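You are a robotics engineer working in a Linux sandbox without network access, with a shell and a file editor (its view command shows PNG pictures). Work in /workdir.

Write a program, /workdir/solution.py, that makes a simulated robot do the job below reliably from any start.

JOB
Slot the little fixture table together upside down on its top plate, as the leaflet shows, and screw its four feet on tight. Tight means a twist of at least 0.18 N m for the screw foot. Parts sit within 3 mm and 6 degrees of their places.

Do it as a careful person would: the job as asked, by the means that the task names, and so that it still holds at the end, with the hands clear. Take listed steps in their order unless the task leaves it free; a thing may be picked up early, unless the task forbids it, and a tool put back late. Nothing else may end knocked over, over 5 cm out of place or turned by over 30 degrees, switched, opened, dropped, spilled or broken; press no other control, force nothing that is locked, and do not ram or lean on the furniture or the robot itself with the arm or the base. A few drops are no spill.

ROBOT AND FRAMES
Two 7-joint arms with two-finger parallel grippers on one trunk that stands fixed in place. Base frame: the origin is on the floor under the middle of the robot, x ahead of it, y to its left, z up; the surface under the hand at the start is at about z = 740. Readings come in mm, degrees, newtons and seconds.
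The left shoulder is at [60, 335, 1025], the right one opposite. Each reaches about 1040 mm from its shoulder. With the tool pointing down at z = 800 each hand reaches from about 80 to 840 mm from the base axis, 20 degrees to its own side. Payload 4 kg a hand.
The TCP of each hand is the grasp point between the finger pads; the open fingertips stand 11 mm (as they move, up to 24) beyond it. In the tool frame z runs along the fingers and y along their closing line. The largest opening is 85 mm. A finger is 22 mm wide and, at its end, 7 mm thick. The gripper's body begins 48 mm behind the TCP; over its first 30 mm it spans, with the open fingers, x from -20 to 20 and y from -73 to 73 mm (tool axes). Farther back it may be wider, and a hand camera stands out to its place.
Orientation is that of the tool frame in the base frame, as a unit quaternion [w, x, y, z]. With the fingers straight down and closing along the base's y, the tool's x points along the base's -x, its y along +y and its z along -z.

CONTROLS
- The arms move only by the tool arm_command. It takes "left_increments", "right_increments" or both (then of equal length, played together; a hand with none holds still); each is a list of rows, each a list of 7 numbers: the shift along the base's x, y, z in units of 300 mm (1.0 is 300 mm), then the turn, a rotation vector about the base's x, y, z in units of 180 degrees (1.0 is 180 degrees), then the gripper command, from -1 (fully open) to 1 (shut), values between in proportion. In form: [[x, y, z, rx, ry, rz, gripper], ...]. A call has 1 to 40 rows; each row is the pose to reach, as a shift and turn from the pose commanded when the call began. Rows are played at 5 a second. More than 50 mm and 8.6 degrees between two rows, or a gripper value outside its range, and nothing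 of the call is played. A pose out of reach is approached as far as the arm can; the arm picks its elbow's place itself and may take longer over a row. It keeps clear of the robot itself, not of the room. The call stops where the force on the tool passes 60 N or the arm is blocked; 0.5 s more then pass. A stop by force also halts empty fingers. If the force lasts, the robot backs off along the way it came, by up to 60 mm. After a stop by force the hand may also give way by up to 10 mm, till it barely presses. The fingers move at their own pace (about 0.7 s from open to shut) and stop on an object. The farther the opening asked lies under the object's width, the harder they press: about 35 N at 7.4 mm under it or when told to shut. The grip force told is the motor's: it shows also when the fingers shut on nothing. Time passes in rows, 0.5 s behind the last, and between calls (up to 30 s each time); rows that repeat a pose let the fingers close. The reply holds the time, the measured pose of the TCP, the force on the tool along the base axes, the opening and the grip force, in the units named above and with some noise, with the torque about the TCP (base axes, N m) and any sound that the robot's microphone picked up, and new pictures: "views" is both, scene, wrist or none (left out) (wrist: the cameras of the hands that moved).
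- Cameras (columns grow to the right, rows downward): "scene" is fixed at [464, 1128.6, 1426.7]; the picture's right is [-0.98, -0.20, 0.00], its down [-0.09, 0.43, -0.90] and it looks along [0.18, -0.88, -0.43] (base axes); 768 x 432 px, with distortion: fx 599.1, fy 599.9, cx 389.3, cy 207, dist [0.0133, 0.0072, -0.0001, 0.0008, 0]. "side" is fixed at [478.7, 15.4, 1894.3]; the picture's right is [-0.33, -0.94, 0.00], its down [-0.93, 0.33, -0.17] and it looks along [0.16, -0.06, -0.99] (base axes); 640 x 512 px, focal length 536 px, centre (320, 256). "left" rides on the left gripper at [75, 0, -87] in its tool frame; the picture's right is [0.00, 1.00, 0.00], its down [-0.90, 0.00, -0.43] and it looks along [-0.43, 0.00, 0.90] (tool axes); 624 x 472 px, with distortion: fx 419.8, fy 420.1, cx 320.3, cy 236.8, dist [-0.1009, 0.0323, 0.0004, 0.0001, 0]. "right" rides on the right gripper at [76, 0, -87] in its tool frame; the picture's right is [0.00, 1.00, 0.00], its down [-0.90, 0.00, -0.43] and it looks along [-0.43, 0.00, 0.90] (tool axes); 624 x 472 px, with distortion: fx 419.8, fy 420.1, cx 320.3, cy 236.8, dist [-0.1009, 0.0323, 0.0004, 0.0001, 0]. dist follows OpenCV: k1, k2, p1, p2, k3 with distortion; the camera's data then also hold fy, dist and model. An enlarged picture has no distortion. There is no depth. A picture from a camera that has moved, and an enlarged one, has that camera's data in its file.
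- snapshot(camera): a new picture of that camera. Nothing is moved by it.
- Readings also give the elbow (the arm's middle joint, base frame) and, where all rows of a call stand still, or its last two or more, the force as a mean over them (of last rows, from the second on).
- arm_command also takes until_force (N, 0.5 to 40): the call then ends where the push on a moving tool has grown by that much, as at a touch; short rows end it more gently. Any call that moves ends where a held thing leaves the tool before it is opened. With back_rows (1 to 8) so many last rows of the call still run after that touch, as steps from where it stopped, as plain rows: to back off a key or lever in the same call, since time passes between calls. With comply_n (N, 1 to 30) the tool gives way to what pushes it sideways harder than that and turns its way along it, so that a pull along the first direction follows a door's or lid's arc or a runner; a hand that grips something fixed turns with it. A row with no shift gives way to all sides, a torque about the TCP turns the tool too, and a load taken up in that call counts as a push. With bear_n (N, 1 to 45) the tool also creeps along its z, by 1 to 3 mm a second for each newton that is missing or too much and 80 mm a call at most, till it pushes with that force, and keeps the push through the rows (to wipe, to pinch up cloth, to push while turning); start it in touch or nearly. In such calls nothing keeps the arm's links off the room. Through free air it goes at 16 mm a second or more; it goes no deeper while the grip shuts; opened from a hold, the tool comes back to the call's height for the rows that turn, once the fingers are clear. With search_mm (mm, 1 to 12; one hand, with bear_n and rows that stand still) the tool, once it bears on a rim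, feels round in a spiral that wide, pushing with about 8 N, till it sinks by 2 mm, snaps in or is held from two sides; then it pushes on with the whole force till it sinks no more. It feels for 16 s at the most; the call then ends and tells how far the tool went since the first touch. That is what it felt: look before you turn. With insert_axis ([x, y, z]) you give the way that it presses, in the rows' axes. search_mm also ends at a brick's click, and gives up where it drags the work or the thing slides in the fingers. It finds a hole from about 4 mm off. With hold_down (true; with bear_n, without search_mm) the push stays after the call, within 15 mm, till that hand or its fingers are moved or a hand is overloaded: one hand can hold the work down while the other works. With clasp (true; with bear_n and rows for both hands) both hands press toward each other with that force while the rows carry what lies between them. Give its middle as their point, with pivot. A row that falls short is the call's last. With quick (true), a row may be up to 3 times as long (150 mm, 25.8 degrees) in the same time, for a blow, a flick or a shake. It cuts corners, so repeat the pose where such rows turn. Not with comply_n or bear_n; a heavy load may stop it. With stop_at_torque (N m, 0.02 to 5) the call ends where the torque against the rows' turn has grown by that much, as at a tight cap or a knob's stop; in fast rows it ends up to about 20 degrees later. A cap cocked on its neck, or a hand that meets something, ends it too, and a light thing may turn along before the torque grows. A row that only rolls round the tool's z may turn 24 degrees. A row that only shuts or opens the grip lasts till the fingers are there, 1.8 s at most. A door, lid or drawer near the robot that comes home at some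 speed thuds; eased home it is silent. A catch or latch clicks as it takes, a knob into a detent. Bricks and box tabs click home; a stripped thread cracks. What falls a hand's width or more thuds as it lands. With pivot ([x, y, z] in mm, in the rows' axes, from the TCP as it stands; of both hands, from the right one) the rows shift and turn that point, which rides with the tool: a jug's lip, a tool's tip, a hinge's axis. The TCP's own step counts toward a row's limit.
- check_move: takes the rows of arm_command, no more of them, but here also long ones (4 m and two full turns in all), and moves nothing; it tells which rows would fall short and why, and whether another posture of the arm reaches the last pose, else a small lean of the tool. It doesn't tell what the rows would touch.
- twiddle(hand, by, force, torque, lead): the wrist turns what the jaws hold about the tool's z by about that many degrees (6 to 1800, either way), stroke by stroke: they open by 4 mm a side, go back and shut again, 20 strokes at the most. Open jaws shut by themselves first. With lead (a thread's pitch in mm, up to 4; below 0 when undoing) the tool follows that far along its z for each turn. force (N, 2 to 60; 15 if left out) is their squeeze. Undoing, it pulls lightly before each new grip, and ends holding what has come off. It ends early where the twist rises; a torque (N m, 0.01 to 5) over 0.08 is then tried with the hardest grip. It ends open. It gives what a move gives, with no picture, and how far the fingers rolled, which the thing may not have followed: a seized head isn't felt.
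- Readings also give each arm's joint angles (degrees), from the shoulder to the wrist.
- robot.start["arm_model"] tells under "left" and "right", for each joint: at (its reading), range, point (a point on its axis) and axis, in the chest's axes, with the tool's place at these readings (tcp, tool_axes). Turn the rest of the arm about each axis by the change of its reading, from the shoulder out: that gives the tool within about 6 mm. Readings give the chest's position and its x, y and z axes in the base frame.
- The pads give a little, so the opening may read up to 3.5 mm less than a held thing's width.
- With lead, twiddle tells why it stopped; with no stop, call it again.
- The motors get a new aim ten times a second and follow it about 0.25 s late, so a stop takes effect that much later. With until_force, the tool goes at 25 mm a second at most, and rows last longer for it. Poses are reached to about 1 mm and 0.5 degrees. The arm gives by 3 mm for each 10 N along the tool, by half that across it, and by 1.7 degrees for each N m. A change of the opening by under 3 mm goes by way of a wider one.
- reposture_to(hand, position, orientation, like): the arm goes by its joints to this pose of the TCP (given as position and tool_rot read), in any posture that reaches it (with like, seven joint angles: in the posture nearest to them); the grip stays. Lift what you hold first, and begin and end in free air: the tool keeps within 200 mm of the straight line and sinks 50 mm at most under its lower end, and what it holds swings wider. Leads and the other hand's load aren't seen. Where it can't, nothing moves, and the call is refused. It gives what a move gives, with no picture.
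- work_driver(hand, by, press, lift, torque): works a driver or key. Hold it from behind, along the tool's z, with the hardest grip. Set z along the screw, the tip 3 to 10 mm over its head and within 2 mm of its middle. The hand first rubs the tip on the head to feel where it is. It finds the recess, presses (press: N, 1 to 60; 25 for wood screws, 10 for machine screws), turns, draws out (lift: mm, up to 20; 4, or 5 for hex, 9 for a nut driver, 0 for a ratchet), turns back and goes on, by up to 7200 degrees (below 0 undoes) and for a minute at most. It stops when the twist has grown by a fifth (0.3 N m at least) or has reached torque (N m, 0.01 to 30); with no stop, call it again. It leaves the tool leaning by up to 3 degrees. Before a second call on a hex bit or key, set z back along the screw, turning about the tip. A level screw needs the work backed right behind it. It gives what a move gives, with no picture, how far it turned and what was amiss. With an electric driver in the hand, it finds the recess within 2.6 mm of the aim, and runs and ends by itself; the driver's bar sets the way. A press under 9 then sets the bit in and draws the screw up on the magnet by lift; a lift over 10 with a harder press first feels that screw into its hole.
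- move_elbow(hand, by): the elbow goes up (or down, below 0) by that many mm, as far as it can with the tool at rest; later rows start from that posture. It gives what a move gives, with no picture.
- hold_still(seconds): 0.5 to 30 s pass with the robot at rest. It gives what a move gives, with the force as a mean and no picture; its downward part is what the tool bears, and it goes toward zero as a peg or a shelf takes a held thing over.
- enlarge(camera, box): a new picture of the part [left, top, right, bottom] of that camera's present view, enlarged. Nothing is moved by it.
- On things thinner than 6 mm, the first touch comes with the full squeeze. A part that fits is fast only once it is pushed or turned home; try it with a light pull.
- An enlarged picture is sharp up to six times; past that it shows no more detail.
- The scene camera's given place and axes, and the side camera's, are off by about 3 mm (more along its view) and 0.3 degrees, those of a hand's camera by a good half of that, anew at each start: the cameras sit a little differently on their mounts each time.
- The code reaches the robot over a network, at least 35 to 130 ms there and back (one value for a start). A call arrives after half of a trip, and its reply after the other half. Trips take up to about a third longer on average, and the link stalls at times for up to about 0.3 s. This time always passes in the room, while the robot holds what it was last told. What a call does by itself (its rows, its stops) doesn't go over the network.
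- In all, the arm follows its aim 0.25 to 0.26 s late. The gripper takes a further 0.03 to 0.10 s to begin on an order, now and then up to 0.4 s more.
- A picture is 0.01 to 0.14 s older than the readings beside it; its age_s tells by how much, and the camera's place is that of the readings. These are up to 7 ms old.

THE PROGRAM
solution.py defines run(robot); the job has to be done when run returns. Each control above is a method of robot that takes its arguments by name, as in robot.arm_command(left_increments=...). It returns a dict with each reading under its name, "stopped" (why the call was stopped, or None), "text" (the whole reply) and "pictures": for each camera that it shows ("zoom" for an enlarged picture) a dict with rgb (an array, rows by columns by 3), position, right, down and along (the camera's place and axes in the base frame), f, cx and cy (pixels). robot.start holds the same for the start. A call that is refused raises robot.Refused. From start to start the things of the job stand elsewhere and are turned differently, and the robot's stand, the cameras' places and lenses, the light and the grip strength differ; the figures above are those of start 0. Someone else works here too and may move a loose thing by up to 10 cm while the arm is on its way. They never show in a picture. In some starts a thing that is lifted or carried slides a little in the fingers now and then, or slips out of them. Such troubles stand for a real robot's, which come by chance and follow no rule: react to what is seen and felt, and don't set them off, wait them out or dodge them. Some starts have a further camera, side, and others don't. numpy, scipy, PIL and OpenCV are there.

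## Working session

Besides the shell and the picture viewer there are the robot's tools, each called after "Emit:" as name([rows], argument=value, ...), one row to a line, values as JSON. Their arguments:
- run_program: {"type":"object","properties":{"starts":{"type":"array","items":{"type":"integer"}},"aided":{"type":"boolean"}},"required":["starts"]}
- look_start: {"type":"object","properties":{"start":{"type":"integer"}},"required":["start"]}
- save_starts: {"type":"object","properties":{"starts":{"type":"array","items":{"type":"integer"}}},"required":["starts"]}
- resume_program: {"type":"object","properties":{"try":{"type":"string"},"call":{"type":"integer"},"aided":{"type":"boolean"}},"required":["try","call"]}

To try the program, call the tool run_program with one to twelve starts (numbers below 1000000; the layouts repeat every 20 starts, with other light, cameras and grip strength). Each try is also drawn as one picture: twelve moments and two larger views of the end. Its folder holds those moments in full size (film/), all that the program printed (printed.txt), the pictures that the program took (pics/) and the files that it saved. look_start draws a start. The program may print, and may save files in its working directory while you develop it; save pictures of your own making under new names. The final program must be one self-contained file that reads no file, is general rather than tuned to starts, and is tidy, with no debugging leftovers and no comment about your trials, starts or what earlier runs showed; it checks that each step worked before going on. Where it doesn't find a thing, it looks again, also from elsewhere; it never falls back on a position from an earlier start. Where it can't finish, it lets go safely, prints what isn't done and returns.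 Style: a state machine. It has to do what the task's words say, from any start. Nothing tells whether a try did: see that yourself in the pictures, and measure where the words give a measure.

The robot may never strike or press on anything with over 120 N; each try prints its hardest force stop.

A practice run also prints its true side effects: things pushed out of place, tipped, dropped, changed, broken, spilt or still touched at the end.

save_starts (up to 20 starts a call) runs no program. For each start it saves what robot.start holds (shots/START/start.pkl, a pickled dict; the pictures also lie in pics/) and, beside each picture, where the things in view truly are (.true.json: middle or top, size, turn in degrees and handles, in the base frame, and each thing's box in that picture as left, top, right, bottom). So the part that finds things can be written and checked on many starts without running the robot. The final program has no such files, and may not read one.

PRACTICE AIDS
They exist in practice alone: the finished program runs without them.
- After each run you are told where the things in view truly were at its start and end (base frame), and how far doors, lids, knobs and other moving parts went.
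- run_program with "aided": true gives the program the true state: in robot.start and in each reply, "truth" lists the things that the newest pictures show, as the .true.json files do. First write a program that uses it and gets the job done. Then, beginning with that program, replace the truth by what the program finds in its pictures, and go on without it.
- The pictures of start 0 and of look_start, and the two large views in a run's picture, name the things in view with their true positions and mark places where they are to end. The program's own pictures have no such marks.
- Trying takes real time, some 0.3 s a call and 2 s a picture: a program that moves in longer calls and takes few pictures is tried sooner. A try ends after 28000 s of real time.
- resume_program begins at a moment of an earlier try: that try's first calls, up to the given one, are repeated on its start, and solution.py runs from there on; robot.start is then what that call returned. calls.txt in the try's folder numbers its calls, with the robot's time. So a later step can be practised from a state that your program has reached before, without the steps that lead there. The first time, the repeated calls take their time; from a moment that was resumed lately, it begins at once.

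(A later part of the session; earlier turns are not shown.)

Emit:
run_program(starts=[19,1,6,13], aided=true)

```text
start 19: the program ran to its end; ended at 2218 s after 1221 calls; force stops 0; side effects: none; picture: runs/020_start19/film.png
truly, at the start (base frame, mm): long rib middle [683.0, 244.0, 775.0], turned -1.0 degrees; long rib middle [682.0, 209.0, 775.0], turned -1.0 degrees; long rib middle [682.0, 174.0, 775.0], turned -1.0 degrees; long rib middle [681.0, 139.0, 775.0], turned -1.0 degrees; cross rib middle [643.0, -267.0, 774.0], turned 0.0 degrees; cross rib middle [643.0, -302.0, 774.0], turned 0.0 degrees; cross rib middle [643.0, -337.0, 774.0], turned 0.0 degrees; cross rib middle [643.0, -372.0, 774.0], turned 0.0 degrees; cross rib middle [643.0, -407.0, 774.0], turned 0.0 degrees; stub leg middle [827.0, 384.0, 789.0], turned 37.0 degrees; stub leg middle [672.0, 417.0, 789.0], turned -14.0 degrees; stub leg middle [560.0, 55.0, 789.0], turned 114.0 degrees; stub leg middle [561.0, 391.0, 789.0], turned -176.0 degrees; tie bar middle [781.0, -337.0, 762.0], turned -90.0 degrees; tie bar middle [835.0, -337.0, 762.0], turned -90.0 degrees; screw foot middle [518.0, -483.0, 749.0], turned -25.0 degrees
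truly, at the end (base frame, mm): long rib middle [670.0, -60.0, 761.0], turned -90.0 degrees; long rib middle [576.0, -59.0, 761.0], turned -91.0 degrees; long rib middle [705.0, -60.0, 761.0], turned 90.0 degrees; long rib middle [541.0, -59.0, 761.0], turned -91.0 degrees; cross rib middle [624.0, 73.0, 764.0], turned 0.0 degrees; cross rib middle [624.0, 38.0, 764.0], turned 0.0 degrees; cross rib middle [623.0, -59.0, 764.0], turned -1.0 degrees; cross rib middle [622.0, -156.0, 764.0], turned 0.0 degrees; cross rib middle [622.0, -191.0, 764.0], turned 0.0 degrees; stub leg middle [560.0, 55.0, 795.0], turned -90.0 degrees; stub leg middle [689.0, 54.0, 795.0], turned 0.0 degrees; stub leg middle [687.0, -174.0, 795.0], turned 89.0 degrees; stub leg middle [557.0, -174.0, 795.0], turned 180.0 degrees; tie bar middle [622.0, -174.0, 829.0], turned 180.0 degrees; tie bar middle [835.0, -337.0, 762.0], turned -90.0 degrees; screw foot middle [518.0, -483.0, 749.0], turned -25.0 degrees
filled 14 setbacks 26 t 2217.8 real 2026 cpu 404

start 1: the program ran to its end; ended at 3122 s after 1570 calls; force stops 0; side effects: none; picture: runs/020_start1/film.png
truly, at the start (base frame, mm): long rib middle [672.0, 396.0, 775.0], turned 2.0 degrees; long rib middle [673.0, 361.0, 775.0], turned 2.0 degrees; long rib middle [675.0, 326.0, 775.0], turned 2.0 degrees; long rib middle [676.0, 291.0, 775.0], turned 2.0 degrees; cross rib middle [635.0, -165.0, 774.0], turned 0.0 degrees; cross rib middle [635.0, -200.0, 774.0], turned 0.0 degrees; cross rib middle [635.0, -235.0, 774.0], turned 0.0 degrees; cross rib middle [635.0, -270.0, 774.0], turned 0.0 degrees; cross rib middle [635.0, -305.0, 774.0], turned 0.0 degrees; stub leg middle [563.0, 195.0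, 789.0], turned -148.0 degrees; stub leg middle [751.0, 177.0, 761.0], turned -5.0 degrees; stub leg middle [496.0, 458.0, 789.0], turned 146.0 degrees; stub leg middle [595.0, 436.0, 801.0], turned 15.0 degrees; tie bar middle [773.0, -235.0, 762.0], turned -90.0 degrees; tie bar middle [827.0, -235.0, 762.0], turned -90.0 degrees; screw foot middle [502.0, -368.0, 749.0], turned 73.0 degrees
truly, at the end (base frame, mm): long rib middle [674.0, 39.0, 761.0], turned -90.0 degrees; long rib middle [580.0, 40.0, 761.0], turned -90.0 degrees; long rib middle [544.0, 40.0, 761.0], turned -90.0 degrees; long rib middle [709.0, 39.0, 761.0], turned -90.0 degrees; cross rib middle [627.0, 137.0, 764.0], turned 0.0 degrees; cross rib middle [627.0, 172.0, 764.0], turned 180.0 degrees; cross rib middle [627.0, 40.0, 764.0], turned 0.0 degrees; cross rib middle [626.0, -57.0, 764.0], turned 0.0 degrees; cross rib middle [626.0, -93.0, 764.0], turned 0.0 degrees; stub leg middle [692.0, 154.0, 795.0], turned -91.0 degrees; stub leg middle [691.0, -75.0, 795.0], turned -3.0 degrees; stub leg middle [562.0, 154.0, 795.0], turned 180.0 degrees; stub leg middle [562.0, -75.0, 796.0], turned -93.0 degrees; tie bar middle [626.0, -75.0, 829.0], turned -179.0 degrees; tie bar middle [627.0, 153.0, 829.0], turned 179.0 degrees; screw foot middle [692.0, 154.0, 841.0], turned 96.0 degrees
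filled 18 setbacks 26 t 3121.5 real 2963 cpu 345

start 6: the program ran to its end; ended at 2126 s after 1173 calls; force stops 0; side effects: table leg on the floor; picture: runs/020_start6/film.png
truly, at the start (base frame, mm): long rib middle [741.0, 417.0, 775.0], turned 1.0 degrees; long rib middle [741.0, 382.0, 775.0], turned 1.0 degrees; long rib middle [742.0, 347.0, 775.0], turned 1.0 degrees; long rib middle [743.0, 312.0, 775.0], turned 1.0 degrees; cross rib middle [685.0, -115.0, 774.0], turned 0.0 degrees; cross rib middle [685.0, -150.0, 774.0], turned 0.0 degrees; cross rib middle [685.0, -185.0, 774.0], turned 0.0 degrees; cross rib middle [685.0, -220.0, 774.0], turned 0.0 degrees; cross rib middle [685.0, -255.0, 774.0], turned 0.0 degrees; stub leg middle [590.0, 515.0, 801.0], turned 34.0 degrees; stub leg middle [863.0, 568.0, 789.0], turned -59.0 degrees; stub leg middle [720.0, 516.0, 801.0], turned 135.0 degrees; stub leg middle [731.0, 238.0, 795.0], turned 55.0 degrees; tie bar middle [823.0, -185.0, 762.0], turned -90.0 degrees; tie bar middle [877.0, -185.0, 762.0], turned -90.0 degrees; screw foot middle [771.0, -55.0, 755.0], turned -114.0 degrees
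truly, at the end (base frame, mm): long rib middle [685.0, 85.0, 761.0], turned -87.0 degrees; long rib middle [651.0, 84.0, 761.0], turned -87.0 degrees; long rib middle [556.0, 79.0, 761.0], turned -87.0 degrees; long rib middle [522.0, 77.0, 761.0], turned -87.0 degrees; cross rib middle [596.0, 213.0, 764.0], turned 3.0 degrees; cross rib middle [598.0, 178.0, 764.0], turned 3.0 degrees; cross rib middle [604.0, 81.0, 764.0], turned 3.0 degrees; cross rib middle [609.0, -16.0, 764.0], turned 3.0 degrees; cross rib middle [611.0, -51.0, 764.0], turned 3.0 degrees; stub leg middle [946.0, 378.0, 15.0], turned -88.0 degrees; stub leg middle [863.0, 568.0, 789.0], turned -59.0 degrees; stub leg middle [719.0, 516.0, 801.0], turned 135.0 degrees; stub leg middle [675.0, -30.0, 795.0], turned 93.0 degrees; tie bar middle [823.0, -185.0, 762.0], turned -90.0 degrees; tie bar middle [877.0, -185.0, 762.0], turned -90.0 degrees; screw foot middle [748.0, -428.0, 749.0], turned -91.0 degrees
filled 10 setbacks 26 t 2125.7 real 1890 cpu 397

start 13: the program ran to its end; ended at 1566 s after 768 calls; force stops 0; side effects: none; picture: runs/020_start13/film.png
truly, at the start (base frame, mm): long rib middle [666.0, 342.0, 775.0], turned -2.0 degrees; long rib middle [665.0, 307.0, 775.0], turned -2.0 degrees; long rib middle [664.0, 272.0, 775.0], turned -2.0 degrees; long rib middle [663.0, 237.0, 775.0], turned -2.0 degrees; cross rib middle [632.0, -169.0, 774.0], turned 0.0 degrees; cross rib middle [632.0, -204.0, 774.0], turned 0.0 degrees; cross rib middle [633.0, -239.0, 774.0], turned 0.0 degrees; cross rib middle [633.0, -274.0, 774.0], turned 0.0 degrees; cross rib middle [633.0, -309.0, 774.0], turned 0.0 degrees; stub leg middle [721.0, 426.0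, 801.0], turned 98.0 degrees; stub leg middle [565.0, 128.0, 755.0], turned 95.0 degrees; stub leg middle [889.0, 398.0, 789.0], turned 126.0 degrees; stub leg middle [785.0, 486.0, 789.0], turned -164.0 degrees; tie bar middle [771.0, -238.0, 762.0], turned -90.0 degrees; tie bar middle [825.0, -238.0, 762.0], turned -90.0 degrees; screw foot middle [776.0, -383.0, 761.0], turned 132.0 degrees
truly, at the end (base frame, mm): long rib middle [749.0, 43.0, 761.0], turned -90.0 degrees; long rib middle [655.0, 43.0, 761.0], turned -90.0 degrees; long rib middle [620.0, 43.0, 761.0], turned -90.0 degrees; long rib middle [784.0, 43.0, 761.0], turned -90.0 degrees; cross rib middle [702.0, 140.0, 764.0], turned 0.0 degrees; cross rib middle [702.0, 175.0, 764.0], turned 180.0 degrees; cross rib middle [702.0, 43.0, 764.0], turned 0.0 degrees; cross rib middle [701.0, -54.0, 764.0], turned 0.0 degrees; cross rib middle [701.0, -90.0, 764.0], turned 0.0 degrees; stub leg middle [767.0, 158.0, 795.0], turned 88.0 degrees; stub leg middle [766.0, -72.0, 795.0], turned -93.0 degrees; stub leg middle [638.0, 157.0, 795.0], turned -2.0 degrees; stub leg middle [636.0, -72.0, 795.0], turned 89.0 degrees; tie bar middle [700.0, -72.0, 829.0], turned -179.0 degrees; tie bar middle [703.0, 156.0, 829.0], turned -180.0 degrees; screw foot middle [636.0, -72.0, 841.0], turned -111.0 degrees
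filled 19 setbacks 1 t 1565.8 real 1851 cpu 114
```

```bash
cd /workdir; wc -l src/*.py exp/*.py; ls runs | tail -8; tail -30 /tmp/ps.txt
```

```text
    81 src/00_head.py
   254 src/10_shapes.py
   109 src/15_hand.py
   231 src/20_vision.py
   210 src/30_arm.py
   264 src/40_bench.py
   155 src/50_plan.py
   115 src/55_moves.py
   483 src/60_job.py
    47 exp/arm0.py
    52 exp/ba.py
    22 exp/ba2.py
   125 exp/common.py
    90 exp/dbg.py
    18 exp/e1.py
    23 exp/e2.py
    18 exp/e3.py
    24 exp/e4.py
    31 exp/e5.py
    12 exp/e6.py
    52 exp/e7.py
    28 exp/e8.py
     9 exp/e9.py
    53 exp/mock.py
    17 exp/pnp.py
    21 exp/t1.py
  2544 total
019_start20
019_start21
019_start26
019_start31
020_start1
020_start13
020_start19
020_start6
USER       PID %CPU %MEM    VSZ   RSS TTY      STAT START   TIME COMMAND
root      3042  0.3  0.0      0     0 ?        I    14:58   0:02 [kdamond.0]
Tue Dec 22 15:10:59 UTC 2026
Mem:            3984         918        2931          13         356        3066
USER       PID %CPU %MEM    VSZ   RSS TTY      STAT START   TIME COMMAND
root      3042  0.3  0.0      0     0 ?        I    14:58   0:02 [kdamond.0]
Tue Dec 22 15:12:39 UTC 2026
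Mem:            3984         916        2895          13         396        3068
USER       PID %CPU %MEM    VSZ   RSS TTY      STAT START   TIME COMMAND
root      3042  0.3  0.0      0     0 ?        I    14:58   0:02 [kdamond.0]
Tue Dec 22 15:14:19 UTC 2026
Mem:            3984         924        2829          13         455        3059
USER       PID %CPU %MEM    VSZ   RSS TTY      STAT START   TIME COMMAND
root      3042  0.3  0.0      0     0 ?        I    14:58   0:03 [kdamond.0]
```

```bash
cd /workdir; cat src/00_head.py src/10_shapes.py src/15_hand.py
```

```text
"""Slot the fixture table together on its top plate and screw its four feet on.

Units are mm, degrees and newtons.  A pose is a 4 x 4 matrix in the robot's base frame.
"""
import itertools
from collections import namedtuple
from functools import cached_property, lru_cache

import cv2
import numpy as np
from scipy import ndimage
from scipy.spatial.transform import Rotation

X, Y, Z = np.eye(3)
BENCH_HEIGHT = 740.0


# ---------------------------------------------------------------- poses

def shift(x=0.0, y=0.0, z=0.0):
    pose = np.eye(4)
    pose[:3, 3] = x, y, z
    return pose


def turn(axis, degrees=1.0):
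    pose = np.eye(4)
    pose[:3, :3] = cv2.Rodrigues(np.radians(degrees) * np.asarray(axis, float))[0]
    return pose


def inverse(pose):
    return np.linalg.inv(pose)


def carry(pose, points):
    """Points of a pose's own frame in the frame outside; a stack of poses gives a stack."""
    points = np.asarray(points, float)
    origin = pose[..., :3, 3] if points.ndim == 1 else pose[..., None, :3, 3]
    return points @ np.swapaxes(pose[..., :3, :3], -1, -2) + origin


def nudged(pose, step):
    """The pose shifted by step[:3] and turned about its origin by the vector step[3:]."""
    moved = turn(step[3:6]) @ pose
    moved[:3, 3] = pose[:3, 3] + step[:3]
    return moved


def raised(pose, height):
    return shift(z=height) @ pose


def step_between(start, end):
    rotation = Rotation.from_matrix(end[:3, :3] @ start[:3, :3].T)
    return np.r_[end[:3, 3] - start[:3, 3], rotation.as_rotvec(degrees=True)]


def heading(pose):
    return np.degrees(np.arctan2(pose[1, 0], pose[0, 0]))


def unit(vector):
    return vector / np.maximum(np.linalg.norm(vector, axis=-1, keepdims=True), 1e-12)


def length(vector):
    return np.linalg.norm(vector, axis=-1)


def angle_between(a, b):
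    return np.degrees(np.arccos(np.clip(np.sum(unit(a) * unit(b), axis=-1), -1, 1)))


def wrapped(degrees, period=360.0):
    return (degrees + period / 2) % period - period / 2


def in_batches(function, poses, size=4000):
    return np.concatenate([function(poses[first:first + size]) for first in range(0, len(poses), size)] or [[]])

# ---------------------------------------------------------------- shapes

def rectangle(half_x, half_y, x=0.0, y=0.0):
    return np.array([[-1, -1], [1, -1], [1, 1], [-1, 1]]) * [half_x, half_y] + [x, y]


def circle(radius, x=0.0, y=0.0, sides=24):
    angles = np.arange(sides) * 2 * np.pi / sides
    return np.c_[np.cos(angles), np.sin(angles)] * radius / np.cos(np.pi / sides) + [x, y]


def rounded(half_x, half_y, radius):
    angles = np.radians(np.add.outer((180, 270, 0, 90), (0, 30, 60, 90)))
    middles = rectangle(half_x - radius, half_y - radius)[:, None]
    return (middles + radius * np.stack([np.cos(angles), np.sin(angles)], axis=-1)).reshape(-1, 2)


def rim(outline, z, facing=1, spacing=5.0):
    """Edge samples round a level face, which lies to the left of its outline.

    A sample is a point, the edge's direction and the normals of the two faces that meet there.
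    """
    samples = []
    corners = np.c_[outline, np.full(len(outline), z)]
    for start, end in zip(corners, np.roll(corners, -1, axis=0)):
        count = max(1, round(length(end - start) / spacing))
        along = unit(end - start)
        for share in (np.arange(count) + 0.5) / count:
            samples.append([start + share * (end - start), along, np.cross(along, Z), facing * Z])
    return np.array(samples)


def prism(outline, low, high, spacing=5.0):
    """Edge samples of an outline drawn out along z."""
    walls = unit(np.cross(np.c_[np.roll(outline, -1, axis=0) - outline, np.zeros(len(outline))], Z))
    count = max(1, round((high - low) / spacing))
    uprights = [[[*corner, low + (high - low) * (k + 0.5) / count], Z, before, after]
                for corner, before, after in zip(outline, np.roll(walls, 1, axis=0), walls)
                for k in range(count)]
    return np.concatenate([rim(outline, high, 1, spacing), rim(outline, low, -1, spacing), uprights])


def rib_edges(outline, holes):
    """Edge samples of a rib that stands on its edge, from its outline in x and z."""
    edges = [prism(np.array(outline, float), -2, 2, 4.0)]
    edges += [rim(circle(8, x, sides=16)[::-1], 2 * side, side)[:, [0, 1, 3, 3]]
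              for x in holes for side in (1, -1)]
    return [np.concatenate(edges) @ turn(X, 90)[:3, :3].T]


def notched_side(half_length, notches):
    """A rib's notched side, as its lower side from left to right."""
    notch = np.array([[-4.8, -18], [-2.3, -14], [-2.3, 0.3], [2.3, 0.3], [2.3, -14], [4.8, -18]])
    return np.vstack([[-half_length, -14], [2.5 - half_length, -18],
                      *[notch + [x, 0] for x in notches],
                      [half_length - 2.5, -18], [half_length, -14]])


def block(half_x, half_y, low, high, x=0.0, y=0.0, rounding=0.0):
    """A box, as its middle, its half sizes and the radius of its upright edges."""
    return [x, y, (low + high) / 2, half_x, half_y, (high - low) / 2, rounding]


def peg(radius, low, high, x=0.0, y=0.0):
    return block(radius, radius, low, high, x, y, radius)


def skin_of(blocks, spacing):
    """Points that cover the surface of the blocks."""
    skin = []
    for box in np.asarray(blocks, float):
        half, rounding = box[3:6], box[6]
        ticks = [np.linspace(-h, h, int(np.ceil(2 * h / spacing)) + 1) for h in half]
        points = np.stack(np.meshgrid(*ticks), axis=-1).reshape(-1, 3)
        points = points[np.any(np.abs(points) > half - 1e-6, axis=1)]
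        core = np.clip(points[:, :2], rounding - half[:2], half[:2] - rounding)
        out = points[:, :2] - core
        points[:, :2] = core + unit(out) * np.minimum(length(out), rounding)[:, None]
        skin.append(points + box[:3])
    return np.concatenate(skin)


def rests(base, period, step, tilts=()):
    """One way of lying: for each heading, the turns of the tilts that it may take on uneven ground."""
    return [np.array([turn(Z, yaw) @ turn(Y, tilt) @ base for tilt in (0, *tilts, *np.negative(tilts))])
            for yaw in np.arange(0, period, step)]


class Shape:
    """A kind of rigid thing.

    Edge samples are for the cameras and blocks for keeping clear of it.  The points of its spine
    show one of its colours from all sides.
    """

    def __init__(self, name, edges, blocks, colours=(), spine=((0, 0, 0),), ways_to_lie=()):
        self.name = name
        self.edges = np.concatenate(edges) if edges else np.zeros((0, 4, 3))
        bend = angle_between(self.edges[:, 2], self.edges[:, 3])
        self.smooth = (bend > 1) & (bend < 35)
        self.blocks = np.array(blocks, float)
        self.low = (self.blocks[:, :3] - self.blocks[:, 3:6]).min(axis=0)
        self.high = (self.blocks[:, :3] + self.blocks[:, 3:6]).max(axis=0)
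        self.colours = colours
        self.spine = np.array(spine, float)
        self.ways_to_lie = ways_to_lie

    @lru_cache(maxsize=32)
    def skin(self, spacing=8.0):
        return skin_of(self.blocks, spacing)

    def corners(self, margin=0.0):
        return np.array(list(itertools.product(*zip(self.low - margin, self.high + margin))))

    def facing(self, eyes, chosen=slice(None)):
        """Which edge samples show from these places, given in the shape's own frame."""
        edges = self.edges[chosen]
        first, second = (eyes @ edges[:, k].T > np.sum(edges[:, 0] * edges[:, k], axis=1)
                         for k in (2, 3))
        return np.where(self.smooth[chosen], first ^ second, first | second)


class Thing:
    """A shape at a pose."""

    def __init__(self, shape, pose):
        self.shape = shape
        self.pose = pose

    @property
    def middle(self):
        return self.pose[:3, 3]

    def distance(self, points, limit=30.0):
        """How far the points lie from the thing (below 0 inside it), up to the limit."""
        local = carry(inverse(self.pose), points)
        result = np.full(local.shape[:-1], float(limit))
        near = np.all((local > self.shape.low - limit) & (local < self.shape.high + limit), axis=-1)
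        if near.any():
            boxes = self.shape.blocks
            out = np.abs(local[near][:, None] - boxes[:, :3]) - boxes[:, 3:6]
            flat = out[..., :2] + boxes[:, 6:]
            side = length(np.maximum(flat, 0)) + np.minimum(flat.max(axis=-1), 0) - boxes[:, 6]
            gaps = (np.hypot(np.maximum(side, 0), np.maximum(out[..., 2], 0))
                    + np.minimum(np.maximum(side, out[..., 2]), 0))
            result[near] = np.minimum(gaps.min(axis=1), limit)
        return result

    def hides(self, eye, points):
        """Whether the thing stands between the eye and each point."""
        back = inverse(self.pose)
        eye = carry(back, eye)
        rays = carry(back, points) - eye
        rays[np.abs(rays) < 1e-9] = 1e-9
        boxes = self.shape.blocks
        half = boxes[:, 3:6] - 0.1 - boxes[:, 6:] * [0.3, 0.3, 0]
        first = (boxes[:, :3] - half - eye) / rays[:, None]
        second = (boxes[:, :3] + half - eye) / rays[:, None]
        enter = np.minimum(first, second).max(axis=-1)
        leave = np.maximum(first, second).min(axis=-1)
        return np.any((enter < leave) & (leave > 0) & (enter < 1 - 0.5 / length(rays)[:, None]), axis=1)


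HIDDEN, WOOD, GREEN, RED, BLACK, GREY, WHITE = range(7)
STEEL = (BLACK, GREY, WHITE)
UPRIGHT = np.eye(4)
SLIGHT_TILTS = (2, 4, 7, 10, 14, 19)
STEEP_TILTS = (5, 10, 17, 25, 34, 44)
LONG_RIB_X = (82.5, 47.5, -47.5, -82.5)
CROSS_RIB_Y = (-132.5, -97.5, 0.0, 97.5, 132.5)
CORNERS = ((65, -115), (65, 115), (-65, -115), (-65, 115))
SLOTS = list(itertools.product(LONG_RIB_X, (-65.4, 65.4)))
HOLES = list(itertools.product((-64.5, -21.5, 21.5, 64.5), (-115, -69, -23, 23, 69, 115)))
TAB = np.array([[-12, -18], [-12, -21.7], [-10.2, -23.5], [10.2, -23.5], [12, -21.7], [12, -18]])
RIB_RESTS = [way for roll in (0, 90, -90) for way in rests(turn(X, roll), 180, 2, SLIGHT_TILTS)]

PLATE = Shape(
    "top plate",
    [rim(rectangle(100, 150), 0, spacing=12)[:, [0, 1, 3, 3]]]
    + [rim(rectangle(4.3, 15.6, *at), 0, spacing=3) for at in SLOTS]
    + [rim(rectangle(2.2, 12.5, *at)[::-1], 0, spacing=4) for at in SLOTS]
    + [rim(circle(8, *at, sides=12)[::-1], 0) for at in HOLES],
    [block(100, 150, -6, 0)], (BLACK, GREY))
LONG_RIB = Shape(
    "long rib",
    rib_edges([[-144, -18], *TAB - [65, 0], *TAB + [65, 0], [144, -18],
               *-notched_side(144, CROSS_RIB_Y)], (-69, -23, 23, 69)),
    [block(144, 2, -18, -0.3), block(12, 2, -23.5, -18, -65), block(12, 2, -23.5, -18, 65)]
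    + [block(half, 2, -0.3, 18, side * x) for side in (-1, 1)
       for x, half in ((48.75, 46.45), (115, 15.2), (139.4, 4.6))],
    STEEL, [(x, 0, z) for x in (-120, -85, -46, 46, 85, 120) for z in (-10, 10)], RIB_RESTS)
CROSS_RIB = Shape(
    "cross rib",
    rib_edges([*notched_side(94, LONG_RIB_X[::-1]), [94, 18], [-94, 18]], (-21.5, 21.5)),
    [block(94, 2, 0.3, 18), block(45.2, 2, -18, 0.3)]
    + [block(half, 2, -18, 0.3, side * x) for side in (-1, 1) for x, half in ((65, 15.2), (89.4, 4.6))],
    STEEL, [(x, 0, z) for x in (-70, -38, 0, 38, 70) for z in (-10, 10)], RIB_RESTS)
LEG = Shape(
    "stub leg",
    [prism(rounded(15, 15, 2), -40, 40), prism(circle(4, sides=12), 40, 58, 3.0)],
    [block(15, 15, -40, 40), peg(4, 40, 58)],
    STEEL, [(side, side, z) for side in (-7, 7) for z in (-30, 0, 30)],
    rests(UPRIGHT, 90, 11.25) + rests(turn(Y, 90), 360, 7.5, STEEP_TILTS))
BAR = Shape(
    "tie bar",
    [prism(rounded(78, 12, 6), -3, 3)]
    + [rim(circle(4.75, x, sides=16)[::-1], 3 * side, side)[:, [0, 1, 3, 3]]
       for x in (-65, 65) for side in (1, -1)],
    [block(78, 12, -3, 3, rounding=5)],
    (RED,), [(x, 0, 0) for x in (-54, -27, 0, 27, 54)],
    rests(UPRIGHT, 180, 3, SLIGHT_TILTS + (26, 34)) + rests(turn(X, 90), 180, 3, SLIGHT_TILTS))
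FOOT = Shape(
    "screw foot",
    [prism(circle(9, sides=12), -10, -6), prism(circle(16.7), -6, 6, 2.0), rim(circle(15), 9)],
    [peg(9, -10, -6), peg(17, -6, 6), peg(15, 6, 9)],
    (BLACK,), [(x, y, 0) for x, y in circle(10, sides=6)],
    [way for pitch in (0, 180, 90, -90) for way in rests(turn(Y, pitch), 180, 30, (12, 26, 42))])
LONG_RACK = Shape(
    "long rib rack",
    [rim(rectangle(150, 115), 0, spacing=10)[:, [0, 1, 3, 3]]],
    [block(150, 115, -12, 0)] + [block(5, 64, 0, 20, x, -42.5) for x in (-117, 117)], (GREEN,))
CROSS_RACK = Shape(
    "cross rib rack",
    [rim(rectangle(160, 128), 0, spacing=10)[:, [0, 1, 3, 3]]],
    [block(160, 128, -12, 0)] + [block(5, 82, 0, 18, x, 36) for x in (-120, 10)]
    + [peg(3, 0, 13, x, -100) for x in (-100, -30, 40, 110)]
    + [block(17, 4, 0, 7, x, y) for x in (83, 137) for y in (-9, 81)], (GREEN,))
LEAFLET = Shape(
    "leaflet",
    [rim(rectangle(148.5, 210, 148.5), 0, spacing=8)],
    [block(148.5, 210, -40, 0, 148.5)], (WHITE,),
    [(x, y, 0) for x in (7, 40) for y in (-203, -110, 110, 203)])
LEAFLET_LEAN = shift(z=4) @ turn(Y, -60)
RACKED = {LONG_RACK: [(LONG_RIB, shift(0, y, 26)) for y in (-95, -60, -25, 10)],
          CROSS_RACK: [(CROSS_RIB, shift(-55, y, 22)) for y in (106, 71, 36, 1, -34)]
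          + [(BAR, shift(x, 36, 10) @ turn(Z, 90)) for x in (83, 137)]}

Seat = namedtuple("Seat", "shape pose")
SEATS = ([Seat(LONG_RIB, shift(x, 0, 18) @ turn(Z, 90)) for x in LONG_RIB_X]
         + [Seat(CROSS_RIB, shift(0, y, 18)) for y in CROSS_RIB_Y]
         + [Seat(LEG, shift(x, y, 40)) for x, y in CORNERS]
         + [Seat(BAR, shift(0, y, 83)) for y in (-115, 115)]
         + [Seat(FOOT, shift(x, y, 96)) for x, y in CORNERS])


@lru_cache(maxsize=4)
def table_shape(filled):
    """The plate together with the parts in these seats."""
    edges, blocks = [PLATE.edges], [PLATE.blocks]
    for shape, pose in (SEATS[number] for number in filled):
        edges.append(shape.edges @ pose[:3, :3].T + np.outer([1, 0, 0, 0], pose[:3, 3]))
        boxes = shape.blocks
        blocks.append(np.c_[carry(pose, boxes[:, :3]), boxes[:, 3:6] @ np.abs(pose[:3, :3].T), boxes[:, 6]])
    return Shape("table", edges, np.concatenate(blocks), STEEL)


# ---------------------------------------------------------------- the hand and its grasps

DOWN = turn(Y, 180)
BACKED_OFF = shift(z=-58)
HOVER = 20.0
WIDEST = 85.0
HALF_PAD = 11.0
HAND_BODY = [block(20, 70, -92, -48), peg(44, -340, -92), block(22, 20, -125, -78, 80),
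             block(22, 46, -175, -122, 60), block(12, 20, -125, -78, -44)]

Grasp = namedtuple("Grasp", "pose width opening cost square thin")
Handling = namedtuple("Handling", "grasps period entry lean rests")


def finger_reach(opening):
    """How far the fingertips stand beyond the TCP at this opening."""
    return np.sqrt(57.15 ** 2 - (opening / 2 - 5) ** 2) - 32.8


def finger_blocks(opening):
    """Tips, fingers, knuckles and the links behind them, in pairs."""
    tip, inner = finger_reach(opening), opening / 2
    return [block(half, (outer - start) / 2, tip - high, tip - low, 0, side * (inner + (outer + start) / 2))
            for half, start, outer, low, high in ((HALF_PAD, 0, 7.5, 0, 6), (HALF_PAD, 0, 14, 6, 39),
                                                  (18, 1, 33, 39, 62), (19, 10, max(64 - inner, 33), 56, 72))
            for side in (-1, 1)]


def hand_shape(opening):
    return Shape("hand", [], finger_blocks(opening) + HAND_BODY)


def halo(blocks, margin):
    """Points at a margin round the blocks, so close that nothing thin gets between them."""
    return skin_of(np.add(blocks, [0, 0, 0, margin, margin, margin, margin]), 2 * margin + 3)


@lru_cache(maxsize=64)
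def hand_skin(*openings):
    """Points round the hand at each of these openings."""
    fingers = np.array([finger_blocks(opening) for opening in set(openings)])
    return np.concatenate([halo(fingers[:, first:last].reshape(-1, 7), margin)
                           for first, last, margin in ((0, 2, 1.2), (2, 4, 2.0), (4, 8, 5.0))]
                          + [halo(HAND_BODY, 10.0)])


def clearance(skin, poses, obstacles, limit=30.0):
    """For each of a stack of poses, the least distance between the skin and the obstacles."""
    def least(batch):
        points = carry(batch, skin)
        low, high = points.min(axis=(0, 1)) - limit, points.max(axis=(0, 1)) + limit
        gaps = np.full(len(batch), float(limit))
        for thing, corners in zip(obstacles, bounds):
            if np.all((corners.min(axis=0) < high) & (corners.max(axis=0) > low)):
                gaps = np.minimum(gaps, thing.distance(points, limit).min(axis=-1))
        return gaps

    bounds = [carry(thing.pose, thing.shape.corners()) for thing in obstacles]
    return in_batches(least, np.reshape(poses, (-1, 4, 4)), 4)


def both_ways(angles):
    return sorted({*angles, *np.negative(angles)})


def pinches(frames, width, depth, tilts, skews=(0,), cost=0.0):
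    """Grasps from above each frame that shut along its y, the pads reaching so deep under its origin.

    A tilt leans the hand about the closing line and a skew across it.  A grasp with no depth is
    for a thin thing: the fingertips feel for the ground beside it.
    """
    grasps = []
    for frame, tilt, skew, roll in itertools.product(frames, both_ways(tilts), both_ways(skews), (0, 180)):
        corner = HALF_PAD * np.sign(tilt)
        pose = (frame @ turn(X, skew) @ shift(corner * max(0, 1 - abs(tilt) / 45), 0, -depth) @ turn(Y, tilt)
                @ shift(-corner, 0, finger_reach(width)) @ DOWN @ turn(Z, roll))
        awkwardness = cost + abs(frame[0, 3]) / 10 + (tilt / 22) ** 2 + abs(skew) / 4
        grasps.append(Grasp(pose, width, width + (18 if depth else 9), awkwardness, abs(skew) < 5, not depth))
    return grasps


def along_length(offsets, rolls):
    return [shift(x) @ turn(X, roll) for x in both_ways(offsets) for roll in rolls]


RIB_GRASPS = (pinches(along_length((0, 22), (0, 180)), 4, 4, (0, 10, 20, 30, 38))
              + pinches(along_length((0, 22), (90, -90)), 36, 0, (0, 12), (0, 8)))
BAR_GRASPS = (pinches(along_length((0, 22), (0,)), 24, 0, (0, 8, 16, 24), (0, 4, 8, 12, 16, 20))
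              + pinches(along_length((22,), (90, -90)), 6, 4, (0, 15, 30)))
LEG_SIDES = [turn(Z, yaw) @ shift(z=10) @ turn(Y, 90) for yaw in range(0, 360, 90)]
LEG_GRASPS = (pinches([shift(z=20) @ turn(Z, yaw) for yaw in (0, 90)], 30, 12, (0, 10, 20, 30, 40, 50))
              + pinches(LEG_SIDES, 30, 11, (0, 20, 35, 45, 55))
              + pinches(LEG_SIDES, 30, 3, (0, 25, 45), (0, 10, 20), cost=2.0))
FOOT_FACES = [turn(Z, yaw) @ turn(Y, pitch) for yaw in range(0, 180, 15) for pitch in (0, 180)]
FOOT_GRASPS = (pinches(FOOT_FACES, 34, 6.5, (0, 12, 24, 36, 48, 58))
               + pinches(FOOT_FACES, 34, 1.5, (0, 24), cost=2.0)
               + pinches([turn(Z, yaw) @ turn(Y, 90) for yaw in range(0, 360, 30)], 34, 8, (0,), cost=2.0))

# For each part: its grasps, the turn after which it looks the same, how deep it goes into its
# seat, how far the hand may lean there, and the ways in which it may be set down on the bench.
HANDLING = {
    LONG_RIB: Handling(RIB_GRASPS, 180, 5.5, 40, along_length((0,), (0, 90, -90))),
    CROSS_RIB: Handling(RIB_GRASPS, 180, 36.0, 40, along_length((0,), (0, 90, -90))),
    LEG: Handling(LEG_GRASPS, 90, 36.0, 32, [UPRIGHT] + [turn(Y, 90) @ turn(Z, yaw) for yaw in range(0, 360, 90)]),
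    BAR: Handling(BAR_GRASPS, 180, 18.0, 26, [UPRIGHT]),
    FOOT: Handling(FOOT_GRASPS, 90, 12.0, 2, [UPRIGHT, turn(Y, 180)]),
}
```

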